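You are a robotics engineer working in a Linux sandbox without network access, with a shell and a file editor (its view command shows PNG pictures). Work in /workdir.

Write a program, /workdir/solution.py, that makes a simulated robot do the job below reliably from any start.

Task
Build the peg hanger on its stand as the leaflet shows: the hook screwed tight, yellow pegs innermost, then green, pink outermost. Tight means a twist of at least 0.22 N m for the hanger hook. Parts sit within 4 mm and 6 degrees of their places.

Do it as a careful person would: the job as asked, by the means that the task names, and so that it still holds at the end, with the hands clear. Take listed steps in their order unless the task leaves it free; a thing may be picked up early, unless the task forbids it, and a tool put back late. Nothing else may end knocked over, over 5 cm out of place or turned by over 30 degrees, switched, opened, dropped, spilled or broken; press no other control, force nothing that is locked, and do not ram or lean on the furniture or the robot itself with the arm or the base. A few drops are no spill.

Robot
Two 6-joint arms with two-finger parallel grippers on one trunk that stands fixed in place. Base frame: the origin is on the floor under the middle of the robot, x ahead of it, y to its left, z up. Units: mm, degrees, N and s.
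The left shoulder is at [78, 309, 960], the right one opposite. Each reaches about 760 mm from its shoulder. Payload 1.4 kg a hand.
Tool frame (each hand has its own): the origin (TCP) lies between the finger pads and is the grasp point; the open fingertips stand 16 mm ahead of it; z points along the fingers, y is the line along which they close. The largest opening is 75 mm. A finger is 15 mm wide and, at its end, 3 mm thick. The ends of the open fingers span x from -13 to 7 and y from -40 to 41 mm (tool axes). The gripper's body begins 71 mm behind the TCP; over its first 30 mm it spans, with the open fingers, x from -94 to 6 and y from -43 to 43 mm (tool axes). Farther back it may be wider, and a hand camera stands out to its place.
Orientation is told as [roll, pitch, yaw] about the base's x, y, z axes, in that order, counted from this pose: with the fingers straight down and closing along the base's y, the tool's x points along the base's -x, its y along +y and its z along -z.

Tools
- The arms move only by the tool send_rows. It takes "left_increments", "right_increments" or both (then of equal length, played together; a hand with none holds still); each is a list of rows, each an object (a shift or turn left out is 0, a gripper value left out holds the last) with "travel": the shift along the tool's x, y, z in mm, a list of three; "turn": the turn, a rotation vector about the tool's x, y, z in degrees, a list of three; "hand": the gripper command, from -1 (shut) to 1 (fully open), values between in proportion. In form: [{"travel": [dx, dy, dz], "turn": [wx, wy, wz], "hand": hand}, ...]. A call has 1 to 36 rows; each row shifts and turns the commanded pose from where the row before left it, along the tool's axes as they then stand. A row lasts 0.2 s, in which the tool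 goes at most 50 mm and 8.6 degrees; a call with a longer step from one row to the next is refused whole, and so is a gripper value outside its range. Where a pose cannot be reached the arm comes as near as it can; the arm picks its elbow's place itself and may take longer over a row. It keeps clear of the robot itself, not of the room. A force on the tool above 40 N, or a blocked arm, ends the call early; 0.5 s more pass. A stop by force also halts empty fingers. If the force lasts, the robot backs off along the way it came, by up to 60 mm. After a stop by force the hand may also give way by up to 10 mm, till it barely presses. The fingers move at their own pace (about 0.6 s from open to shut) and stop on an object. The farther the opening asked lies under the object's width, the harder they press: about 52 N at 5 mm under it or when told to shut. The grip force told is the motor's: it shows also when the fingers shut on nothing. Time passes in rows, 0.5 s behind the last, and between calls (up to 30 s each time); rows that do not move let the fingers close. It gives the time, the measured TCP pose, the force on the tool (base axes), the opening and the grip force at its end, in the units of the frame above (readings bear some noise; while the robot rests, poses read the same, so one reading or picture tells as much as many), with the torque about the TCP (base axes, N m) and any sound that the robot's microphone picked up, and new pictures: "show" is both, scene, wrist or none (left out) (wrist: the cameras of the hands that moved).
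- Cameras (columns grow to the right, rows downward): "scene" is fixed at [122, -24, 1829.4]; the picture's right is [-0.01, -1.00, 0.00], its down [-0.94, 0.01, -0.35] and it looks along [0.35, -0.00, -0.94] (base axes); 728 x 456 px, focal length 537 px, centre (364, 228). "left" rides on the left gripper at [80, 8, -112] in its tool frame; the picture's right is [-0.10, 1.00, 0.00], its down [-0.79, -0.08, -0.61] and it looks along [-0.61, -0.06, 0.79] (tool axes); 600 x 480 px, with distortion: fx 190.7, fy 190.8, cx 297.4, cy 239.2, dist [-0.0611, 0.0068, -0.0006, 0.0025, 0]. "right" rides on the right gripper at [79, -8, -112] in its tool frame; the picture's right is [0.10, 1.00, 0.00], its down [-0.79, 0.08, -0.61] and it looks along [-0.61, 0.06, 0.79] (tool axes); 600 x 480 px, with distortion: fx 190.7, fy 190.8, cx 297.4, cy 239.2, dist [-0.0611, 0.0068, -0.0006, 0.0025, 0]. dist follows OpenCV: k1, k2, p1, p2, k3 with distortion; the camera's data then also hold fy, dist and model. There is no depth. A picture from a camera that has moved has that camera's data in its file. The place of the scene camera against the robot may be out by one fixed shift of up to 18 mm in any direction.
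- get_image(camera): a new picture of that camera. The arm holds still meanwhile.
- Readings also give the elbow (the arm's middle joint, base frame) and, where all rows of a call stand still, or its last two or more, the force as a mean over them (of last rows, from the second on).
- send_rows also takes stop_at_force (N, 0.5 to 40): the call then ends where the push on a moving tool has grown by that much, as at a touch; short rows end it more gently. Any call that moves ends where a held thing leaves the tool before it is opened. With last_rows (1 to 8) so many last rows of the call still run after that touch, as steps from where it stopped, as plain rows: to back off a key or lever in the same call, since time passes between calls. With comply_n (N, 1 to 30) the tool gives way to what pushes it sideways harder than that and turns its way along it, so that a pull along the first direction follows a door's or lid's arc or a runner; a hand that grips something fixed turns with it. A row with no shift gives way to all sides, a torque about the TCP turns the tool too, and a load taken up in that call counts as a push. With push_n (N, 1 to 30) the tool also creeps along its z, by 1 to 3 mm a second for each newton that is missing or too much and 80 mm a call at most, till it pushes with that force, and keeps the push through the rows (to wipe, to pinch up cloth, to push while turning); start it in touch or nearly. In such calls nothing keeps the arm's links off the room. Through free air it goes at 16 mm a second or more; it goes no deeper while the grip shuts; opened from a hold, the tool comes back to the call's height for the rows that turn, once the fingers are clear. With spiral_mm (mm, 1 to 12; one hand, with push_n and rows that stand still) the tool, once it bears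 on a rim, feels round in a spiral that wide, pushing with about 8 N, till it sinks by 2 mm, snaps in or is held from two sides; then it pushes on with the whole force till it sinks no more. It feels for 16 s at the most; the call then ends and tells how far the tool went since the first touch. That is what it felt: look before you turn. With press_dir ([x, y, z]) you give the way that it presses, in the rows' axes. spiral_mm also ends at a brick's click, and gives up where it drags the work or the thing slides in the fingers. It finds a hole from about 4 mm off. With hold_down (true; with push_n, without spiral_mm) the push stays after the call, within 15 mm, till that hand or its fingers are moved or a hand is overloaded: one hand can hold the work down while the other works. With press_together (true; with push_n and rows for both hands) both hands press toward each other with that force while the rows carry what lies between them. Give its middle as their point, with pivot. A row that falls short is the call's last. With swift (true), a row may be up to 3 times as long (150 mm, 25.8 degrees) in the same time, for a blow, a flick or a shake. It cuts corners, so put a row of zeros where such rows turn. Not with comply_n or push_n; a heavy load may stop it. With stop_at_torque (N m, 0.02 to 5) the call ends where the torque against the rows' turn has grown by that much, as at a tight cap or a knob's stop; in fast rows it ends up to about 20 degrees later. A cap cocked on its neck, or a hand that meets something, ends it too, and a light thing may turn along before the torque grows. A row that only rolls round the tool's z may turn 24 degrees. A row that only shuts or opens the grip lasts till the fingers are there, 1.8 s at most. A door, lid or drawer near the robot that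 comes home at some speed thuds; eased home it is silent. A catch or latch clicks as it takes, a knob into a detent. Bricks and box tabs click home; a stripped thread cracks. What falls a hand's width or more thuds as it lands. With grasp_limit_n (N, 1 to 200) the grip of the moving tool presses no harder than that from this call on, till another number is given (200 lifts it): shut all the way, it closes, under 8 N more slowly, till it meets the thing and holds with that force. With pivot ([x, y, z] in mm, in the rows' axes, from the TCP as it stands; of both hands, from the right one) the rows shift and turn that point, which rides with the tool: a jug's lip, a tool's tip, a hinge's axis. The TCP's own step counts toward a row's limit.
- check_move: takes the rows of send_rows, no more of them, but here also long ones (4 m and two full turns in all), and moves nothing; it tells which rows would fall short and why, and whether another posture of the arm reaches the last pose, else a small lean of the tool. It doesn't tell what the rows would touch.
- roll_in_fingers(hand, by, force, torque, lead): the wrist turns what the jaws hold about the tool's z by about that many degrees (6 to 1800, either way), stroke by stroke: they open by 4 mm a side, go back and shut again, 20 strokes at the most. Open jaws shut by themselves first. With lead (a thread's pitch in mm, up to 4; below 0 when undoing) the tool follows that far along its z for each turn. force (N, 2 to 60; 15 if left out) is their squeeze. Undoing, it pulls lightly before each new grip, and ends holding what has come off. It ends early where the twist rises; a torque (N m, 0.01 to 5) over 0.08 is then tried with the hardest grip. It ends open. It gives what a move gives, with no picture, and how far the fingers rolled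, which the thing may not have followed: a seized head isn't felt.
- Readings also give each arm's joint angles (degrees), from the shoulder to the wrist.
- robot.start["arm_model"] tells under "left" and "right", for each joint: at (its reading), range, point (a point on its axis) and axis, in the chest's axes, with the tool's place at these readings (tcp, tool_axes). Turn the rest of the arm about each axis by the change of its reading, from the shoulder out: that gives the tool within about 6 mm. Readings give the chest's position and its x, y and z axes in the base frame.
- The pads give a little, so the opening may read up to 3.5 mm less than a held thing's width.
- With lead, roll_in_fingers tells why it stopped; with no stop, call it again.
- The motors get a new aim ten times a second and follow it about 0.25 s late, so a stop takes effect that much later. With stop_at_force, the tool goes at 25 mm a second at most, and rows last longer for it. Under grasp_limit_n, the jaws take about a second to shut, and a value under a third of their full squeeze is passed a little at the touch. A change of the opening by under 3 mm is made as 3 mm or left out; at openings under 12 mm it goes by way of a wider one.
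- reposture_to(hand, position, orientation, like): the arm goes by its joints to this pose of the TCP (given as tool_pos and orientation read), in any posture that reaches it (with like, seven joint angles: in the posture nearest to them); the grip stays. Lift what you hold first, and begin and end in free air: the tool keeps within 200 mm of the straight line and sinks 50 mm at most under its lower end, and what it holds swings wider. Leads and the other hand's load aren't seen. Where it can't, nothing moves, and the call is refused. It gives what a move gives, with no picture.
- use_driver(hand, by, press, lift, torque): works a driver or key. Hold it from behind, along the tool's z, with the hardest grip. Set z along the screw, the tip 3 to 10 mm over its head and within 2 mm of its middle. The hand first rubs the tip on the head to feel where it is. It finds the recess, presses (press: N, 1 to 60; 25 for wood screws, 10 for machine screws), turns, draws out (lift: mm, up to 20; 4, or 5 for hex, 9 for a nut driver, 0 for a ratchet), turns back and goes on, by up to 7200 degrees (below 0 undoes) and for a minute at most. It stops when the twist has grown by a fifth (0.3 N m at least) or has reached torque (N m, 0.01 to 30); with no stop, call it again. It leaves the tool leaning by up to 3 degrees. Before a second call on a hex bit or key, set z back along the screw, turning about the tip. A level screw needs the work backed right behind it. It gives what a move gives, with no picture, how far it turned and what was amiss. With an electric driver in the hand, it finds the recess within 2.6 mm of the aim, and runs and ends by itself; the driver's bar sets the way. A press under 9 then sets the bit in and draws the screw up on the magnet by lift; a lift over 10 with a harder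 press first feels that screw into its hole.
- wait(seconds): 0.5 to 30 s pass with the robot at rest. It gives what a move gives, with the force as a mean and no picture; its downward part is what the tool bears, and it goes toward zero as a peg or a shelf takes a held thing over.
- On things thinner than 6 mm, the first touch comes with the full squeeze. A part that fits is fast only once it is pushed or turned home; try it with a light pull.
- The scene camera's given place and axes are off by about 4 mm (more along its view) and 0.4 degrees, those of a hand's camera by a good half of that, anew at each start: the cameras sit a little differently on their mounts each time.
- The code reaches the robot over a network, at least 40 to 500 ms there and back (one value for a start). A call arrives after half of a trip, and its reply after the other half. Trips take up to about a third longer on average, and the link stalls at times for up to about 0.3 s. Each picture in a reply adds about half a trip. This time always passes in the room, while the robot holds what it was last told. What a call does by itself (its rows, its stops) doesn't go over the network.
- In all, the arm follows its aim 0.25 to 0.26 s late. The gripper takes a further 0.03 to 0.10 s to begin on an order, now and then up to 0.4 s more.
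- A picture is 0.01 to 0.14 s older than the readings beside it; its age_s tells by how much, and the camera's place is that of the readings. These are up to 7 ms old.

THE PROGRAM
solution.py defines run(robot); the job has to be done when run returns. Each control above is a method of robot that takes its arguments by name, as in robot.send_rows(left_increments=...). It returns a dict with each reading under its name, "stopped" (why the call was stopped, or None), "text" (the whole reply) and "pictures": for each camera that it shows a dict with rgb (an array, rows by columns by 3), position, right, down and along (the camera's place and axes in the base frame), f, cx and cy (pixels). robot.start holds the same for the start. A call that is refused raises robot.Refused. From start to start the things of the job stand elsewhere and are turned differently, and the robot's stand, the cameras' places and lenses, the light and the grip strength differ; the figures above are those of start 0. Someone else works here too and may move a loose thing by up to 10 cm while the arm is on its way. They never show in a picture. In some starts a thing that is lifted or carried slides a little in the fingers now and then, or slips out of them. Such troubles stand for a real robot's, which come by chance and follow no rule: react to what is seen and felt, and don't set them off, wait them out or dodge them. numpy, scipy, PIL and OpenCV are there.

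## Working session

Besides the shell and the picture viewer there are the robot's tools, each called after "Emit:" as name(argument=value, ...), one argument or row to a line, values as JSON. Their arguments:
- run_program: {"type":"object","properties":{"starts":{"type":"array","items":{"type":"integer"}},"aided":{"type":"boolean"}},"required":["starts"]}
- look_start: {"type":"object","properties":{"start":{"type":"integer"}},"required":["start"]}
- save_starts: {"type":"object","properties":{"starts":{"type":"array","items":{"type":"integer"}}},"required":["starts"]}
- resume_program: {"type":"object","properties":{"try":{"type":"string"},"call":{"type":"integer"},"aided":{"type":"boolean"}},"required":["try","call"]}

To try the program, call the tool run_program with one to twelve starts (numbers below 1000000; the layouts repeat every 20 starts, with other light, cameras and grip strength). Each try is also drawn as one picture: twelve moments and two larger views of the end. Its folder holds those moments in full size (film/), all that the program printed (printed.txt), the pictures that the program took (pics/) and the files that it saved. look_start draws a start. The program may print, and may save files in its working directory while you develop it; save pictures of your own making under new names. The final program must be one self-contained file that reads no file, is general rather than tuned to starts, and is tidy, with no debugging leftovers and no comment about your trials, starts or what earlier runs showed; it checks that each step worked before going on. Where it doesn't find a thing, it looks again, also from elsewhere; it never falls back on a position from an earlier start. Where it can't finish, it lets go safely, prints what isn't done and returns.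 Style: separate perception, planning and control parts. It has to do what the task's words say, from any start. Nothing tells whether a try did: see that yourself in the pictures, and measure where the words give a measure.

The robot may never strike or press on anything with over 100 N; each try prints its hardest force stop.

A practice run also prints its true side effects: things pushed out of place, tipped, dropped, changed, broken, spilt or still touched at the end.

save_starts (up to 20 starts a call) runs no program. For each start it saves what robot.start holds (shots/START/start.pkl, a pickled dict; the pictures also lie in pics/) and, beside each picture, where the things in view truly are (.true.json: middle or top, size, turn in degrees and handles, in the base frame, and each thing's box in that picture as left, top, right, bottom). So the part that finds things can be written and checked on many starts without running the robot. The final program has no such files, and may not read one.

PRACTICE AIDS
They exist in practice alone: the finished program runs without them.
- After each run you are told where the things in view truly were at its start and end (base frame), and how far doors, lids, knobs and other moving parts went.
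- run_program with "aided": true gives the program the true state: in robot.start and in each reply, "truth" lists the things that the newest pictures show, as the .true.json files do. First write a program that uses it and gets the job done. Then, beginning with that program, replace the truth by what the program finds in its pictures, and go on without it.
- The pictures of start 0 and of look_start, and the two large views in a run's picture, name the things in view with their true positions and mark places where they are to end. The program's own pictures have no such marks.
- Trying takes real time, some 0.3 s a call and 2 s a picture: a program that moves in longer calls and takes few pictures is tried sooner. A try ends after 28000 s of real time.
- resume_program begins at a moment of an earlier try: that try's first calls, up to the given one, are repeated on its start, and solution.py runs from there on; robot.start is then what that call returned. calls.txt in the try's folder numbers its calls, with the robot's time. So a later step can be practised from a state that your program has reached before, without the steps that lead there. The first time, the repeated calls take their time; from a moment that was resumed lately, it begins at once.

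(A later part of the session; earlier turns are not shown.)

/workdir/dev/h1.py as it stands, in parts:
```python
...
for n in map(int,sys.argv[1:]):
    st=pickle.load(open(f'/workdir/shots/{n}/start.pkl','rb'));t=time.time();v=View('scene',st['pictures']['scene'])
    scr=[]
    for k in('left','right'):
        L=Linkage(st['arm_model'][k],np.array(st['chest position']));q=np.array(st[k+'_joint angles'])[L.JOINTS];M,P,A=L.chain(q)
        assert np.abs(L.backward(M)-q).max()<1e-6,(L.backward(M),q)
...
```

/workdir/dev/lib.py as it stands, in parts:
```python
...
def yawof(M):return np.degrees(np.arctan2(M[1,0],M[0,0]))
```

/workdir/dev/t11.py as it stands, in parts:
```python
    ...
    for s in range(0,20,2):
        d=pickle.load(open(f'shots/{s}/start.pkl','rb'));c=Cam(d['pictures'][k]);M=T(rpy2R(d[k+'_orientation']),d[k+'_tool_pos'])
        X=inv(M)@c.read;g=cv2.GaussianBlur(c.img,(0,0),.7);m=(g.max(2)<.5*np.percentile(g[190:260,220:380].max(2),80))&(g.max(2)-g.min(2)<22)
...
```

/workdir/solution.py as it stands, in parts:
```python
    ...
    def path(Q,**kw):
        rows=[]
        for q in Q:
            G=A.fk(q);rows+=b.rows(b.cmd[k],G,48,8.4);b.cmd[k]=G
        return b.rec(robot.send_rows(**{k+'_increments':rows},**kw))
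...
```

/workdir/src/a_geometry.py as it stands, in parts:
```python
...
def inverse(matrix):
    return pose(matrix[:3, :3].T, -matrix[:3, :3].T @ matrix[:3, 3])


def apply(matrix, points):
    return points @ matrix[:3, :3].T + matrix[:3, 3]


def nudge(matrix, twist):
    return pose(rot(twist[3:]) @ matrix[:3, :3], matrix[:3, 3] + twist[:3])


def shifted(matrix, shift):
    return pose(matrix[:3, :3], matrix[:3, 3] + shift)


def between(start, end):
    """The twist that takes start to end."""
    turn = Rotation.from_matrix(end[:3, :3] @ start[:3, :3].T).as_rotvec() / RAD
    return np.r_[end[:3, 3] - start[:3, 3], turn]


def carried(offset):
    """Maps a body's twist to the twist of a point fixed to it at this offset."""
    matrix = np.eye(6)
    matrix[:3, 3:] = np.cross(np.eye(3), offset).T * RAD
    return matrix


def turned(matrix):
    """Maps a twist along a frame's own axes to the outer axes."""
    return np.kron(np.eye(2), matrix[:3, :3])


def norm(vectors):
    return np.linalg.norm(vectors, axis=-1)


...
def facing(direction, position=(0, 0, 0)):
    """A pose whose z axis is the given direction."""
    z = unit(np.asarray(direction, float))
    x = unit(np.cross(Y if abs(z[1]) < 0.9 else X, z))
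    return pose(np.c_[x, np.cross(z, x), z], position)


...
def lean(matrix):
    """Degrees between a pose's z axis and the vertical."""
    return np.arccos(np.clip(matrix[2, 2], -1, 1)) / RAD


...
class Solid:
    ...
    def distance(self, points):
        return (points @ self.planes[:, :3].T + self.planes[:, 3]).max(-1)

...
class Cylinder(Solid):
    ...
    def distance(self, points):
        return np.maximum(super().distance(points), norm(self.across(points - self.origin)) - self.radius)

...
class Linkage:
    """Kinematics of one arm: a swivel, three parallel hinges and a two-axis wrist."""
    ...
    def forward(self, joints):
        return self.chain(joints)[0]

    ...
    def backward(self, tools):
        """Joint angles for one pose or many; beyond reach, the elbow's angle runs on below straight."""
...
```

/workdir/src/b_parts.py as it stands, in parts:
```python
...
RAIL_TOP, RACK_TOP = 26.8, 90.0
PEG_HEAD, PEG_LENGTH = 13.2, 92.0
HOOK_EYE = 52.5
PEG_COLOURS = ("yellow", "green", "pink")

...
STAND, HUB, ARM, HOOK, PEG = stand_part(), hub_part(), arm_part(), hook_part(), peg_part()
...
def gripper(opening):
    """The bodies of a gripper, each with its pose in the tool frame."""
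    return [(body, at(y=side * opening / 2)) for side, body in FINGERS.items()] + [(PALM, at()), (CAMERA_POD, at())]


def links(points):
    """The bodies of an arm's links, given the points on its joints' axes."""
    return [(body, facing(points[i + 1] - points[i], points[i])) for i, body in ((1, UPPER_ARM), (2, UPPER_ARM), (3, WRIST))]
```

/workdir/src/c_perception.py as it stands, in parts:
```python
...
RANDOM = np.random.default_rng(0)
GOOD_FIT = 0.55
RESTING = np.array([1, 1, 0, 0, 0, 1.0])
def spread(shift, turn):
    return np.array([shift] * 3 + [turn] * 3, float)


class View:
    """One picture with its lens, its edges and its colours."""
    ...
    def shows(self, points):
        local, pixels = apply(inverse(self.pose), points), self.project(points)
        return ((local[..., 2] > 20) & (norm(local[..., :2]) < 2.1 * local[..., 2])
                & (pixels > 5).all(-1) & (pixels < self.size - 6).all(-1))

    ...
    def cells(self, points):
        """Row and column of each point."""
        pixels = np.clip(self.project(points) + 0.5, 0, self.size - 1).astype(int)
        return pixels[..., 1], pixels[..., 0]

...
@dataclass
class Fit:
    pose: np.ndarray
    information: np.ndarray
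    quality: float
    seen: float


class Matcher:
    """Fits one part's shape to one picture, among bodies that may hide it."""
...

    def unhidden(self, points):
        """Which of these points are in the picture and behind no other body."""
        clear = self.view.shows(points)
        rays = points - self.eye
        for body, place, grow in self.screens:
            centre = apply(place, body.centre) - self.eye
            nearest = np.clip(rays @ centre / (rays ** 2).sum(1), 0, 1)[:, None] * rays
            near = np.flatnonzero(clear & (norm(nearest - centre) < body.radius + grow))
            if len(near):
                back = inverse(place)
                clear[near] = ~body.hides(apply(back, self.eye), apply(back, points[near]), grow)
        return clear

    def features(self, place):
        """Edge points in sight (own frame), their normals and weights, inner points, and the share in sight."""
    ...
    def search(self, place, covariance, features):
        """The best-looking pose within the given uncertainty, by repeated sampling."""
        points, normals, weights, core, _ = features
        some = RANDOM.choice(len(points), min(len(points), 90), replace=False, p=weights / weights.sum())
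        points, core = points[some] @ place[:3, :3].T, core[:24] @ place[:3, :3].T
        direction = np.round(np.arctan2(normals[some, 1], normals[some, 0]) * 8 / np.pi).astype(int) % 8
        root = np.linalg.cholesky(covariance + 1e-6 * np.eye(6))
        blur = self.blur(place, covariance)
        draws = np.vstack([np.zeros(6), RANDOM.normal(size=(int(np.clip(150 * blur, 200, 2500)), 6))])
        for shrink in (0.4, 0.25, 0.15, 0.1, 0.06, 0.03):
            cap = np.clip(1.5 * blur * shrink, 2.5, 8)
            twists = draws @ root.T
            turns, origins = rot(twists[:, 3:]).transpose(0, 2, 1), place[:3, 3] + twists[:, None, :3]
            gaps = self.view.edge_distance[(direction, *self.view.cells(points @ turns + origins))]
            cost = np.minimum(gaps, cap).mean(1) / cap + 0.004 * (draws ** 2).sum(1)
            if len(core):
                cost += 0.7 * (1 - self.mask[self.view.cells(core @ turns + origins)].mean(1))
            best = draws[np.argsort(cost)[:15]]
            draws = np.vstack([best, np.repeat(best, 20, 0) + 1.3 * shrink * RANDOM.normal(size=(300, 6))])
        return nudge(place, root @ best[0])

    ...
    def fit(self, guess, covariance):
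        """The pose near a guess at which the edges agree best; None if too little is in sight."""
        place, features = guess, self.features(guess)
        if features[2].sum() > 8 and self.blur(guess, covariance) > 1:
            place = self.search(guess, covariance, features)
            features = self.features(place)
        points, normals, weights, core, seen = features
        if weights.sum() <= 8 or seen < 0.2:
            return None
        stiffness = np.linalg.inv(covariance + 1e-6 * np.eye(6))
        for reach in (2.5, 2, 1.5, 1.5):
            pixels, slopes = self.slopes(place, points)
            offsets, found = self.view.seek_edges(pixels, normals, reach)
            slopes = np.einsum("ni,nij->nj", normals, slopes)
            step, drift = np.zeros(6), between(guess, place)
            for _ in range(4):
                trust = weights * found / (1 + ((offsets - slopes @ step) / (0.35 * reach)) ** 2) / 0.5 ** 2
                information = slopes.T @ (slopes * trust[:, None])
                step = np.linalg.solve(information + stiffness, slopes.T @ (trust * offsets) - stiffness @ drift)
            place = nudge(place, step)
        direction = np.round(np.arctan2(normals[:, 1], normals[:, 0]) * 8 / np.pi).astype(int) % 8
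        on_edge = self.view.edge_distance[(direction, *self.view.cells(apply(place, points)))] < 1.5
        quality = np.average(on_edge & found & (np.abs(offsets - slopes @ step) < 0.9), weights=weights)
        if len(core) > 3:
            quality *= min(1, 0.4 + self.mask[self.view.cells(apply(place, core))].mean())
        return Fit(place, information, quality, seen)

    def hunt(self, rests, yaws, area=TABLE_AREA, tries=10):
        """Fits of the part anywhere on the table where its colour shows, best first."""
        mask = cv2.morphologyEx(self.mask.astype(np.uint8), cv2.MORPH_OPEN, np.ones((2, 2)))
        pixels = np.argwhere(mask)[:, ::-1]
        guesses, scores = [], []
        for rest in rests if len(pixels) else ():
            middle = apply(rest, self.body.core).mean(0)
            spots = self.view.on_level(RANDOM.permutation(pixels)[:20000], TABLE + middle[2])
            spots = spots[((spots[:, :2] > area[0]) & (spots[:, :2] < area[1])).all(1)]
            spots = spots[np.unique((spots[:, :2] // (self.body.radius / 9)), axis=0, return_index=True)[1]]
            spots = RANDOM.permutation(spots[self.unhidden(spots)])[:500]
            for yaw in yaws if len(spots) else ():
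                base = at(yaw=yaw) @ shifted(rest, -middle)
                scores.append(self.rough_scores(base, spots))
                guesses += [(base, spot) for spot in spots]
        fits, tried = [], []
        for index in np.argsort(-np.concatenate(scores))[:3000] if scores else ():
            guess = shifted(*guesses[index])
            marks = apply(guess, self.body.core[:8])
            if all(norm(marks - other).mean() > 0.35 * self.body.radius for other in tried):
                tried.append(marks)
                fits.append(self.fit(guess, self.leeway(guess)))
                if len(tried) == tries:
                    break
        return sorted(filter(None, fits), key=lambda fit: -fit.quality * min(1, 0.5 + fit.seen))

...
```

```bash
cd /workdir; python3 - <<'E'
p='src/c_perception.py';s=open(p).read()
s=s.replace('''    def unhidden(self, points):
        """Which of these points are in the picture and behind no other body."""
        clear = self.view.shows(points)
        rays = points - self.eye
        for body, place, grow in self.screens:''','''    def unhidden(self, points, screens=None):
        """Which of these points are in the picture and behind no other body."""
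        clear = self.view.shows(points)
        rays = points - self.eye
        for body, place, grow in self.screens if screens is None else screens:''')
s=s.replace('''    def hunt(self, rests, yaws, area=TABLE_AREA, tries=10):
        """Fits of the part anywhere on the table where its colour shows, best first."""''','''    def hunt(self, rests, yaws, claimed, area, tries):
        """Fits of the part wherever its colour shows on the table outside the claimed bodies, best first."""''')
s=s.replace('''            spots = RANDOM.permutation(spots[self.unhidden(spots)])[:500]
''','''            spots = spots[self.unhidden(spots) & self.unhidden(2 * spots - self.eye, claimed)]
            spots = RANDOM.permutation(spots)[:500]
''')
s=s.replace('''        place, features = guess, self.features(guess)
        if features''','''        place, features = guess, self.features(guess)
        covariance = covariance + 1e-4 * np.eye(6)
        if features''')
s=s.replace("np.linalg.cholesky(covariance + 1e-6 * np.eye(6))","np.linalg.cholesky(covariance)").replace("np.linalg.inv(covariance + 1e-6 * np.eye(6))","np.linalg.inv(covariance)")
s=s.replace('''        return Fit(place, information, quality, seen)
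''','''        information += 1e-3 * np.eye(6)
        drift = between(guess, place)
        unbiased = np.linalg.solve(information, stiffness @ drift)
        return Fit(place, unbiased, np.linalg.inv(information) + self.shape_doubt(place), quality, seen)

    def shape_doubt(self, place):
        """Covariance that stays however many edges agree, as shading and shape shift them all alike."""
        ray = apply(place, self.body.centre) - self.eye
        pixel = norm(ray) / self.view.focal[0]
        sideways, turn = 0.12 + 0.2 * pixel, 0.002 + 0.3 * pixel / self.body.radius
        sigma = np.array([sideways, sideways, sideways + 0.7 * turn * norm(ray)] + [turn / RAD] * 3)
        root = carried(-place[:3, :3] @ self.body.centre) @ turned(facing(ray)) * sigma
        return root @ root.T
''')
s=s.replace('''class Fit:
    pose: np.ndarray
    information: np.ndarray
''','''class Fit:
    """A part's pose in a picture; pull is the twist by which the guess held it back."""
    pose: np.ndarray
    pull: np.ndarray
    covariance: np.ndarray
''')
open(p,'w').write(s)
E
cat > src/d_world.py <<'E'


class Belief:
    """A Kalman filter over the robot's calibration and the poses of all things."""

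    def __init__(self):
        self.mean, self.covariance, self.used = np.zeros(300), np.zeros((300, 300)), 0

    def add(self, sigma, mean=0.0):
        block = slice(self.used, self.used + len(sigma))
        self.used, self.mean[block] = block.stop, mean
        self.loosen(block, sigma)
        return block

    def rows(self, block, matrix):
        """A Jacobian that is this matrix on the block and zero elsewhere."""
        jacobian = np.zeros((len(matrix), len(self.mean)))
        jacobian[:, block] = matrix
        return jacobian

    def spread_of(self, jacobian):
        return jacobian @ self.covariance @ jacobian.T

    def loosen(self, block, sigma):
        self.covariance[block, block] += np.diag(np.square(sigma))

    def redefine(self, block, jacobian, sigma):
        """Makes the block's error a function of all errors, plus fresh noise."""
        own, cross = self.spread_of(jacobian), jacobian @ self.covariance
        self.covariance[block], self.covariance[:, block] = cross, cross.T
        self.covariance[block, block] = own
        self.loosen(block, sigma)

    def update(self, jacobian, surprise, noise):
        cross = self.covariance @ jacobian.T
        gain = cross @ np.linalg.inv(jacobian @ cross + noise)
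        self.mean += gain @ surprise
        self.covariance -= gain @ cross.T
        self.covariance = (self.covariance + self.covariance.T) / 2


def told_pose(readings, side):
    rotation = Rotation.from_euler("xyz", readings[side + "_orientation"], degrees=True).as_matrix()
    return pose(rotation @ np.diag([-1.0, 1, -1]), readings[side + "_tool_pos"])


class Limb:
    """Where one arm truly is, given what its motors read."""
    PLAY = np.array([0.14, 0.09, 0.06, 0.12, 0.16, 0.12])
    MASSES = np.array([1.2, 1.0, 0.5, 0.8])
    CARRIED_BY = np.triu(np.ones((4, 4)))[[0, 0, 1, 2, 3, 3]]

    def __init__(self, side, start, belief):
        self.side, self.belief = side, belief
        self.linkage = Linkage(start["arm_model"][side], np.array(start["chest position"]))
        self.mount = inverse(told_pose(start, side)) @ View(side, start["pictures"][side]).told
        self.offsets = belief.add([2.0] * 6)
        self.sag = belief.add([0, 0.05, 0.08, 0.25, 0.5, 0.8], [0, 0.02, 0.06, 0.28, 0.68, 1.5])
        self.footing = belief.add([4, 4, 4, 0.8, 0.8, 0])
        self.mount_error = belief.add(spread(1.5, 0.3))
        self.play = belief.add(self.PLAY)
        self.joints, self.opening = self.linkage.backward(told_pose(start, side)), 75.0

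    def note(self, joints):
        """Takes new motor angles; the play in the joints is then another."""
        travel = np.abs(joints - self.joints).max()
        if travel > 0.12:
            self.belief.mean[self.play] *= 0.4
            self.belief.redefine(self.play, self.belief.rows(self.play, 0.4 * np.eye(6)), 0.92 * self.PLAY)
            self.belief.loosen(self.offsets, [0.004 * np.sqrt(travel)] * 6)
        self.joints = joints

    def gravity(self, joints):
        """The torque of the arm's own weight about each joint, N m."""
        tool, points, axes = self.linkage.chain(joints)
        centres = np.array([points[1:3].mean(0), points[2:4].mean(0), points[4], apply(tool, np.array([-35, 0, -90]))])
        moments = np.cross(centres[None] - points[:, None], -0.0098 * Z) @ axes[..., None]
        return (moments[..., 0] * self.MASSES * self.CARRIED_BY).sum(1)

    def bend(self, joints):
        """By how much the links stand off the motors' angles."""
        mean = self.belief.mean
        return mean[self.offsets] + mean[self.sag] * self.gravity(joints)

    def base(self):
        foot = pose(position=self.linkage.base)
        return nudge(foot, self.belief.mean[self.footing]) @ inverse(foot)

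    def chain(self, joints):
        tool, points, _ = self.linkage.chain(joints + self.bend(joints))
        base = self.base()
        return base @ tool, apply(base, points)

    def tool(self):
        """The tool's pose now and its Jacobian on the belief."""
        angles = self.joints + self.bend(self.joints) + self.belief.mean[self.play]
        tool, slopes, rows = self.base() @ self.linkage.forward(angles), self.linkage.jacobian(angles), self.belief.rows
        return tool, (rows(self.offsets, slopes) + rows(self.play, slopes)
                      + rows(self.sag, slopes * self.gravity(self.joints))
                      + rows(self.footing, carried(tool[:3, 3] - self.linkage.base)))

    def attached(self, place, block):
        """Pose and Jacobian of something fixed to the tool, whose own error is in this block."""
        tool, jacobian = self.tool()
        place = tool @ nudge(place, self.belief.mean[block])
        return place, carried(place[:3, 3] - tool[:3, 3]) @ jacobian + self.belief.rows(block, turned(tool))

    def rough_joints(self, tools):
        return self.linkage.backward(inverse(self.base()) @ tools) - self.belief.mean[self.offsets]

    def joints_for(self, tool):
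        """The motor angles that truly put the tool there."""
        angles = self.linkage.backward(inverse(self.base()) @ tool)
        return angles - self.bend(angles - self.belief.mean[self.offsets])

    def bodies(self, joints=None, opening=None):
        tool, points = self.chain(self.joints if joints is None else joints)
        hand = gripper(self.opening if opening is None else opening)
        return [(body, tool @ place) for body, place in hand] + links(points)


@dataclass(eq=False)
class Thing:
    """One real thing; its place is in its holder's tool frame while it is held."""
    part: Part
    colour: str
    block: slice
    place: np.ndarray = None
    holder: Limb = None
    loose: bool = True
    done: bool = False

    def __str__(self):
        return f"{self.colour} {self.part.name}"


class World:
    """What is known of the robot and the things on the table."""

    def __init__(self, start):
        self.belief = Belief()
        self.limbs = {side: Limb(side, start, self.belief) for side in ("left", "right")}
        self.scene_error = self.belief.add(spread(11, 0.4))
        self.things = []

    def new(self, part, colour, loose=True):
        self.things.append(Thing(part, colour, self.belief.add(np.zeros(6)), loose=loose))
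        return self.things[-1]

    def known(self, *left_out):
        return [thing for thing in self.things if thing.place is not None and thing not in left_out]

    def locate(self, thing):
        if thing.holder:
            return thing.holder.attached(thing.place, thing.block)
        return nudge(thing.place, self.belief.mean[thing.block]), self.belief.rows(thing.block, np.eye(6))

    def pose(self, thing):
        return self.locate(thing)[0] if thing.holder else nudge(thing.place, self.belief.mean[thing.block])

    def grip(self, thing):
        """A held thing's pose in the tool frame."""
        return nudge(thing.place, self.belief.mean[thing.block])

    def put(self, thing, place, sigma, like=None, holder=None):
        """Sets a thing's pose, as uncertain as the given (pose, Jacobian) that it hangs on, and sigma more."""
        jacobian = np.zeros((6, len(self.belief.mean)))
        if like:
            jacobian = carried(place[:3, 3] - like[0][:3, 3]) @ like[1]
        if holder:
            tool, of_tool = holder.tool()
            jacobian = turned(tool).T @ (jacobian - carried(place[:3, 3] - tool[:3, 3]) @ of_tool)
            place = inverse(tool) @ place
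        thing.place, thing.holder, self.belief.mean[thing.block] = place, holder, 0
        self.belief.redefine(thing.block, jacobian, sigma)

    def held_by(self, limb):
        return next((thing for thing in self.things if thing.holder is limb), None)

    def view(self, camera, picture):
        view = View(camera, picture)
        if camera in self.limbs:
            limb = self.limbs[camera]
            limb.note(limb.linkage.backward(view.told @ inverse(limb.mount)))
        return view

    def camera(self, view):
        if view.camera in self.limbs:
            limb = self.limbs[view.camera]
            return limb.attached(limb.mount, limb.mount_error)
        return nudge(view.told, self.belief.mean[self.scene_error]), self.belief.rows(self.scene_error, np.eye(6))

    def matcher(self, view, thing):
        view.pose = self.camera(view)[0]
        screens = [(other.part.body, self.pose(other), -0.15) for other in self.known(thing)]
        for side, limb in self.limbs.items():
            bodies = limb.bodies()
            screens += [(*body, 1.5) for body in bodies[:3]] if side == view.camera else [(*body, 6) for body in bodies]
        return Matcher(view, thing.part, thing.colour, screens)

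    def relation(self, view, thing):
        """A thing's pose, and the Jacobian of its twist as the camera would see it."""
        (place, of_thing), (camera, of_camera) = self.locate(thing), self.camera(view)
        return place, of_thing - carried(place[:3, 3] - camera[:3, 3]) @ of_camera

    def measure(self, view, thing):
        """Updates the belief by the thing's look in a picture.  True: seen; False: not there; None: out of sight."""
        place, jacobian = self.relation(view, thing)
        expected, matcher = self.belief.spread_of(jacobian), self.matcher(view, thing)
        if not view.shows(apply(place, thing.part.body.core)).any():
            return None
        fit = matcher.fit(place, 2 * expected + np.diag(spread(0.5, 0.5) ** 2))
        if fit and fit.quality < 0.72:
            wide = matcher.fit(place, 2 * expected + np.diag(spread(3.5, 8 if thing.holder else 4) ** 2))
            fit = wide if wide and wide.quality > fit.quality + 0.1 else fit
        TRACE(view, thing, fit, place, expected)
        if fit is None or fit.quality < GOOD_FIT:
            return False if fit and fit.seen > 0.45 else None
        self.absorb(view, thing, fit)
        return True

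    def absorb(self, view, thing, fit):
        """Takes in a fit; one far off what was expected means that the thing, or else the hand, has shifted."""
        place, jacobian = self.relation(view, thing)
        moved = between(place, fit.pose)
        surprise = moved + fit.pull
        if surprise @ np.linalg.solve(self.belief.spread_of(jacobian) + fit.covariance, surprise) > 30:
            if thing.loose:
                self.belief.loosen(thing.block, spread(norm(moved[:3]) + 0.5, norm(moved[3:]) + 0.5))
            elif view.camera in self.limbs:
                self.belief.loosen(self.limbs[view.camera].play, 3 * Limb.PLAY)
        self.belief.update(jacobian, surprise, fit.covariance)

    def discover(self, view, things, rests=None, area=TABLE_AREA):
        """Hunts a picture for things of one kind that have no known place."""
        missing = [thing for thing in things if thing.place is None]
        if not missing:
            return
        part, colour = missing[0].part, missing[0].colour
        claimed = [(other.part.body, self.pose(other), 8 if other.part is LEAFLET else 4) for other in self.known()
                   if other.colour == colour or other.part is LEAFLET]
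        yaws = np.arange(0, 360 / part.symmetry, np.clip(800 / part.body.radius, 8, 20))
        matcher = self.matcher(view, missing[0])
        for fit in matcher.hunt(rests or part.rests, yaws, claimed, area, 6 + 3 * len(missing)):
            if missing and fit.quality > GOOD_FIT + 0.05 and fit.seen > 0.5 and self.vacant(part, fit.pose, view):
                thing = missing.pop(0)
                self.put(thing, self.laid(part, fit.pose, view), RESTING * spread(30, 30) + spread(0.5, 0.3))
                self.absorb(view, thing, fit)

    def laid(self, part, place, view):
        """The nearest way of resting on the table, slid along the line of sight."""
        rest = max(part.rests, key=lambda rest: rest[2, :3] @ place[2, :3])
        turn = place[:3, :3] @ rest[:3, :3].T
        ray = place[:3, 3] - view.pose[:3, 3]
        spot = place[:3, 3] + ray * (TABLE + rest[2, 3] - place[2, 3]) / ray[2]
        return pose(rot(np.arctan2(turn[1, 0] - turn[0, 1], turn[0, 0] + turn[1, 1]) / RAD * Z) @ rest[:3, :3], spot)

    def vacant(self, part, place, view):
        core = apply(self.laid(part, place, view), part.body.core)
        return all((other.part.body.distance(apply(inverse(self.pose(other)), core)) < 0).mean() < 0.2
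                   for other in self.known())


def TRACE(*arguments):
    pass
E
cat > dev/h2.py <<'E'
import sys;sys.path.insert(0,'/workdir/dev')
import lib
from lib import *
L=pickle.load(open('/workdir/runs/005_start20/log.pkl','rb'));st=L[0]
W=World(st);N={}
v=W.view('scene',st['pictures']['scene'])
for n,(p,c,k) in dict(leaflet=(LEAFLET,'white',1),rack=(RACK,'wood',1),stand=(STAND,'wood',1),hub=(HUB,'white',1),hook=(HOOK,'white',1),arm=(ARM,'blue',4),y=(PEG,'yellow',4),g=(PEG,'green',4),p=(PEG,'pink',4)).items():
    N[n]=[W.new(p,c,n not in('stand','rack')) for _ in range(k)];t=time.time();W.discover(v,N[n])
    print(n,[(W.pose(t)[:3,3].round(1).tolist(),round(yawof(W.pose(t)))) if t.place is not None else None for t in N[n]],round(time.time()-t,1))
out=[]
def tr(view,thing,fit,place,expected):
    if fit:d=between(place,fit.pose);s=d+fit.pull;out.append(f'{thing.part.name} {fit.quality:.2f} {norm(d[:3]):.1f} X{s@np.linalg.solve(expected+fit.covariance,s):.0f}')
lib.TRACE=tr
for i,d in enumerate(L[1:]):
    for k in W.limbs:W.limbs[k].note(W.limbs[k].linkage.backward(told_pose(d,k)));W.limbs[k].opening=d[k+'_gripper_width']
    for k,p in (d.get('pictures') or {}).items():
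        if k=='scene':continue
        t=time.time();v=W.view(k,p);out.clear()
        for th in N['stand']+N['rack']+N['hub']+N['arm'][:2]+N['hook']+N['y'][:1]+N['p'][:1]:W.measure(v,th)
        if i<8 or i%4==0:print(i,k,' | '.join(out),round(time.time()-t,1))
for t in W.known():print(t,W.pose(t)[:3,3].round(1),round(yawof(W.pose(t)),1),round(lean(W.pose(t)),1),end='; ')
for l in W.limbs.values():print();print(*[W.belief.mean[b] for b in(l.offsets,l.sag,l.footing,l.mount_error)])
E
python3 dev/h2.py
```

```text
leaflet [([654.4, -63.0, 743.0], -7)] 0.7
rack [([497.6, -295.3, 740.0], 180)] 0.5
stand [([525.2, 3.9, 740.0], 48)] 0.4
hub [([541.9, 161.0, 740.0], -4)] 0.4
hook [([658.2, 239.9, 740.0], -113)] 0.5
arm [([503.2, 325.9, 776.0], -75), ([407.1, 299.2, 776.0], -74), ([454.8, 312.2, 776.0], -74), ([550.3, 338.5, 776.0], -75)] 1.0
y [None, None, None, None] 0.0
g [None, None, None, None] 0.0
p [None, None, None, None] 0.0Traceback (most recent call last):
  File "/workdir/dev/h2.py", line 19, in <module>
    for th in N['stand']+N['rack']+N['hub']+N['arm'][:2]+N['hook']+N['y'][:1]+N['p'][:1]:W.measure(v,th)
                                                                                         ~~~~~~~~~^^^^^^
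  File "/workdir/src/d_world.py", line 208, in measure
    place, jacobian = self.relation(view, thing)
                      ~~~~~~~~~~~~~^^^^^^^^^^^^^
  File "/workdir/src/d_world.py", line 203, in relation
    (place, of_thing), (camera, of_camera) = self.locate(thing), self.camera(view)
                                             ~~~~~~~~~~~^^^^^^^
  File "/workdir/src/d_world.py", line 156, in locate
    return nudge(thing.place, self.belief.mean[thing.block]), self.belief.rows(thing.block, np.eye(6))
           ~~~~~^^^^^^^^^^^^^^^^^^^^^^^^^^^^^^^^^^^^^^^^^^^^
  File "/workdir/src/a_geometry.py", line 45, in nudge
    return pose(rot(twist[3:]) @ matrix[:3, :3], matrix[:3, 3] + twist[:3])
                                 ~~~~~~^^^^^^^^
TypeError: 'NoneType' object is not subscriptable
```

```bash
cd /workdir; python3 - <<'E'
p='src/b_parts.py';s=open(p).read()
s=s.replace('''PEG_COLOURS =''','''RACK_HOLES = [(x, y) for x in (-50, 0, 50) for y in (-69, -23, 23, 69)]
PEG_COLOURS =''')
open(p,'w').write(s)
p='src/d_world.py';s=open(p).read()
s=s.replace('''    def laid(self''','''    def read_rack(self, view, rack, pegs):
        """Looks which colour of peg stands in each hole of the rack."""
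        for x, y in RACK_HOLES:
            place = self.pose(rack) @ at(x, y, RACK_TOP + PEG_HEAD)
            if any(norm(self.pose(peg)[:3, 3] - place[:3, 3]) < 20 for peg in self.known() if peg.part is PEG):
                continue
            view.pose = self.camera(view)[0]
            head = view.cells(apply(place, PEG.body.core * (1, 1, 0)))
            colour = max(PEG_COLOURS, key=lambda name: view.colours[name][head].mean())
            peg = next((peg for peg in pegs if peg.place is None and peg.colour == colour), None)
            if peg and view.colours[colour][head].mean() > 0.4:
                self.put(peg, place, (1.2, 1.2, 0.4, 1, 1, 3), self.locate(rack))
                if not self.measure(view, peg):
                    peg.place = None

    def laid(self''')
open(p,'w').write(s)
p='dev/h2.py';s=open(p).read()
s=s.replace("W.discover(v,N[n])","W.read_rack(v,N['rack'][0],N[n]) if p is PEG else W.discover(v,N[n])")
open(p,'w').write(s)
E
python3 dev/h2.py
```

```text
leaflet [([654.4, -63.0, 743.0], -7)] 0.6
rack [([497.6, -295.3, 740.0], 180)] 0.5
stand [([525.2, 3.9, 740.0], 48)] 0.4
hub [([541.9, 161.0, 740.0], -4)] 0.4
hook [([658.2, 239.9, 740.0], -113)] 0.5
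arm [([503.2, 325.9, 776.0], -75), ([407.1, 299.2, 776.0], -74), ([454.8, 312.2, 776.0], -74), ([550.3, 338.5, 776.0], -75)] 1.0
y [([549.7, -363.7, 843.0], 180), ([499.9, -363.6, 843.2], 180), ([450.6, -225.8, 843.3], 180), ([449.9, -363.4, 843.5], 180)] 0.1
g [([550.7, -226.3, 842.8], 180), ([500.9, -226.0, 843.1], 180), ([500.2, -272.2, 843.1], 180), ([450.5, -317.8, 843.4], 180)] 0.1
p [([550.5, -272.4, 842.9], 180), ([550.2, -318.3, 842.9], 180), ([500.4, -318.1, 843.2], 180), ([450.6, -272.0, 843.4], 179)] 0.1
1 left stand 0.87 10.2 X2 | rack 0.60 8.5 X2 | hub 0.72 2.3 X1 | arm 0.83 0.9 X3 | arm 0.90 0.8 X1 | hook 0.78 0.8 X1 | peg 0.72 0.8 X1 0.3
2 right stand 0.82 2.9 X2 | hub 0.78 1.7 X1 | arm 0.44 0.9 X1 | arm 0.54 1.5 X1 | hook 0.74 0.3 X1 0.2
3 left stand 0.86 1.0 X1 | rack 0.63 2.0 X1 | hub 0.68 1.0 X1 | arm 0.83 0.9 X2 | arm 0.89 0.4 X0 | hook 0.81 0.5 X0 | peg 0.70 0.3 X0 0.3
4 right stand 0.83 0.2 X0 | hub 0.79 0.4 X1 | arm 0.45 0.9 X1 | arm 0.53 1.4 X1 | hook 0.74 0.2 X1 0.2
5 left stand 0.83 0.7 X0 | rack 0.62 1.8 X1 | hub 0.70 0.8 X0 | arm 0.82 0.9 X3 | arm 0.90 0.2 X0 | hook 0.79 0.1 X1 | peg 0.78 0.3 X1 0.3
6 right stand 0.86 0.1 X0 | hub 0.82 0.4 X1 | arm 0.45 0.9 X1 | arm 0.54 1.3 X1 | hook 0.72 0.1 X0 0.2
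7 left stand 0.84 0.4 X1 | rack 0.54 2.2 X6 | hub 0.73 1.0 X0 | arm 0.83 0.8 X1 | arm 0.90 0.3 X0 | hook 0.77 0.3 X0 | peg 0.73 0.3 X0 0.2
8 right stand 0.86 0.2 X1 | hub 0.81 0.3 X1 | arm 0.45 0.6 X1 | arm 0.52 1.4 X2 | hook 0.72 0.1 X0 0.2
12 right stand 0.87 0.5 X1 | hub 0.75 0.2 X1 | arm 0.42 0.4 X1 | arm 0.54 0.6 X1 | hook 0.72 0.2 X0 0.1
16 right stand 0.84 0.5 X0 | hub 0.76 0.4 X1 | arm 0.43 0.8 X1 | arm 0.53 0.7 X1 | hook 0.76 0.1 X0 0.2
20 left stand 0.92 1.2 X1 | hub 0.77 1.3 X3 0.1
24 left stand 0.81 1.2 X2 | rack 0.78 1.4 X1 | hub 0.65 0.4 X0 | hook 0.87 0.5 X1 | peg 0.29 0.5 X1 0.2
28 left stand 0.85 1.5 X1 | rack 0.85 1.1 X1 | hub 0.76 0.8 X0 | peg 0.54 2.7 X7 | peg 0.43 3.6 X12 0.1
32 left stand 0.78 1.9 X1 | rack 0.68 1.7 X2 | hub 0.77 0.9 X1 | arm 0.87 0.2 X1 | arm 0.93 0.9 X1 | hook 0.78 0.6 X1 0.2
36 left rack 0.75 1.9 X1 | hub 0.65 1.3 X3 | arm 0.87 0.4 X4 | arm 0.85 0.5 X1 | peg 0.61 0.5 X1 | peg 0.49 0.9 X2 0.2
40 left stand 0.79 2.3 X2 | hub 0.70 0.5 X0 | arm 0.85 0.3 X2 | hook 0.75 0.6 X2 0.2
44 left stand 0.86 2.4 X3 | rack 0.90 0.9 X1 | hub 0.75 0.8 X4 | arm 0.82 0.2 X1 | arm 0.84 0.6 X1 | hook 0.68 0.2 X1 0.2
48 left stand 0.86 1.5 X2 | hub 0.57 0.3 X1 | arm 0.80 0.2 X0 | arm 0.94 0.6 X3 | hook 0.73 0.5 X1 0.2
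52 left stand 0.73 0.7 X0 | hub 0.67 1.0 X1 | arm 0.82 0.3 X1 | arm 0.83 1.3 X2 | hook 0.82 0.1 X0 0.2
56 right stand 0.86 9.7 X4 | rack 0.83 0.5 X0 | hub 0.73 0.6 X0 | hook 0.82 0.4 X1 | peg 0.85 0.4 X0 0.2
60 right stand 0.88 1.4 X1 | rack 0.80 0.3 X0 | hub 0.81 0.8 X0 | hook 0.80 0.3 X0 | peg 0.71 0.6 X0 | peg 0.77 0.1 X1 0.2
64 right stand 0.78 0.8 X1 | rack 0.74 0.8 X0 | hub 0.76 1.6 X1 | arm 0.90 0.4 X2 | arm 0.94 0.5 X2 | hook 0.81 0.2 X0 0.2
68 right stand 0.89 0.6 X1 | rack 0.87 0.7 X1 | hub 0.69 0.3 X1 | hook 0.78 0.3 X1 | peg 0.88 0.6 X1 | peg 0.89 0.2 X0 0.2
72 right stand 0.92 2.0 X2 | rack 0.80 1.2 X2 | hub 0.85 0.2 X1 | arm 0.70 0.1 X0 | arm 0.94 0.8 X3 | hook 0.75 0.3 X0 | peg 0.73 0.7 X1 | peg 0.89 0.3 X1 0.2
76 right stand 0.80 0.8 X0 | rack 0.89 1.7 X5 | hub 0.60 0.7 X1 | arm 0.51 0.7 X1 | arm 0.45 0.9 X1 | hook 0.56 0.0 X0 | peg 0.85 0.3 X1 | peg 0.82 0.6 X1 0.3
80 right stand 0.88 1.2 X1 | rack 0.87 0.9 X1 | hub 0.72 0.4 X1 | arm 0.66 0.3 X1 | hook 0.76 0.2 X0 | peg 0.78 0.8 X4 0.2
84 right stand 0.87 2.3 X3 | rack 0.93 0.8 X1 | hub 0.84 0.7 X1 | arm 0.54 0.9 X1 | arm 0.63 0.7 X1 | hook 0.70 0.4 X1 0.2
88 right stand 0.88 1.8 X1 | rack 1.00 1.1 X2 | hub 0.63 0.4 X2 | arm 0.42 0.6 X1 | arm 0.44 1.0 X2 | hook 0.69 0.6 X0 0.2
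white leaflet [665.  -67.6 743.1] -6.8 57.4; wood rack [ 503.5 -300.9  740.3] 179.7 0.3; wood stand [529.9  -0.7 739.7] 45.9 0.3; white hub [546.7 157.1 740.1] -4.5 0.2; white hook [663.9 236.4 739.3] -111.4 0.2; blue arm [506.5 321.5 775.9] -74.4 0.8; blue arm [410.  294.7 776.5] -74.5 0.1; blue arm [458.1 307.7 776. ] -74.4 0.1; blue arm [553.8 334.2 776. ] -74.5 0.0; yellow peg [ 553.6 -369.7  843.1] 179.8 1.7; yellow peg [ 503.7 -369.4  843.7] 179.7 0.3; yellow peg [ 454.3 -231.5  843.4] 179.6 0.3; yellow peg [ 453.6 -369.3  843.9] 179.7 0.3; green peg [ 554.3 -231.7  843.1] 179.9 0.4; green peg [ 504.5 -231.4  843.2] 179.8 0.3; green peg [ 503.8 -277.7  843.4] 179.7 0.3; green peg [ 454.1 -323.4  843.7] 179.8 0.2; pink peg [ 554.  -277.6  842.9] -179.8 2.2; pink peg [ 553.9 -323.6  843.3] 179.7 0.3; pink peg [ 503.9 -323.5  843.5] 179.8 0.2; pink peg [ 454.1 -277.3  843.6] 179.5 0.2; 
[ 0.73  0.33  0.03  0.01  1.71 -2.22] [ 0.   -0.01  0.04  0.31  0.99  1.57] [-1.57 -2.05  1.9   0.03 -0.33  0.  ] [ 0.75 -1.08 -0.34 -0.22 -0.07  0.15]

[-0.69 -0.42 -0.04  1.74 -0.96 -2.91] [0.   0.05 0.   0.4  0.93 1.61] [ 0.8   3.24 -1.63 -0.11 -0.18  0.  ] [-0.33 -1.67  3.61  0.21 -0.03  0.08]
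```

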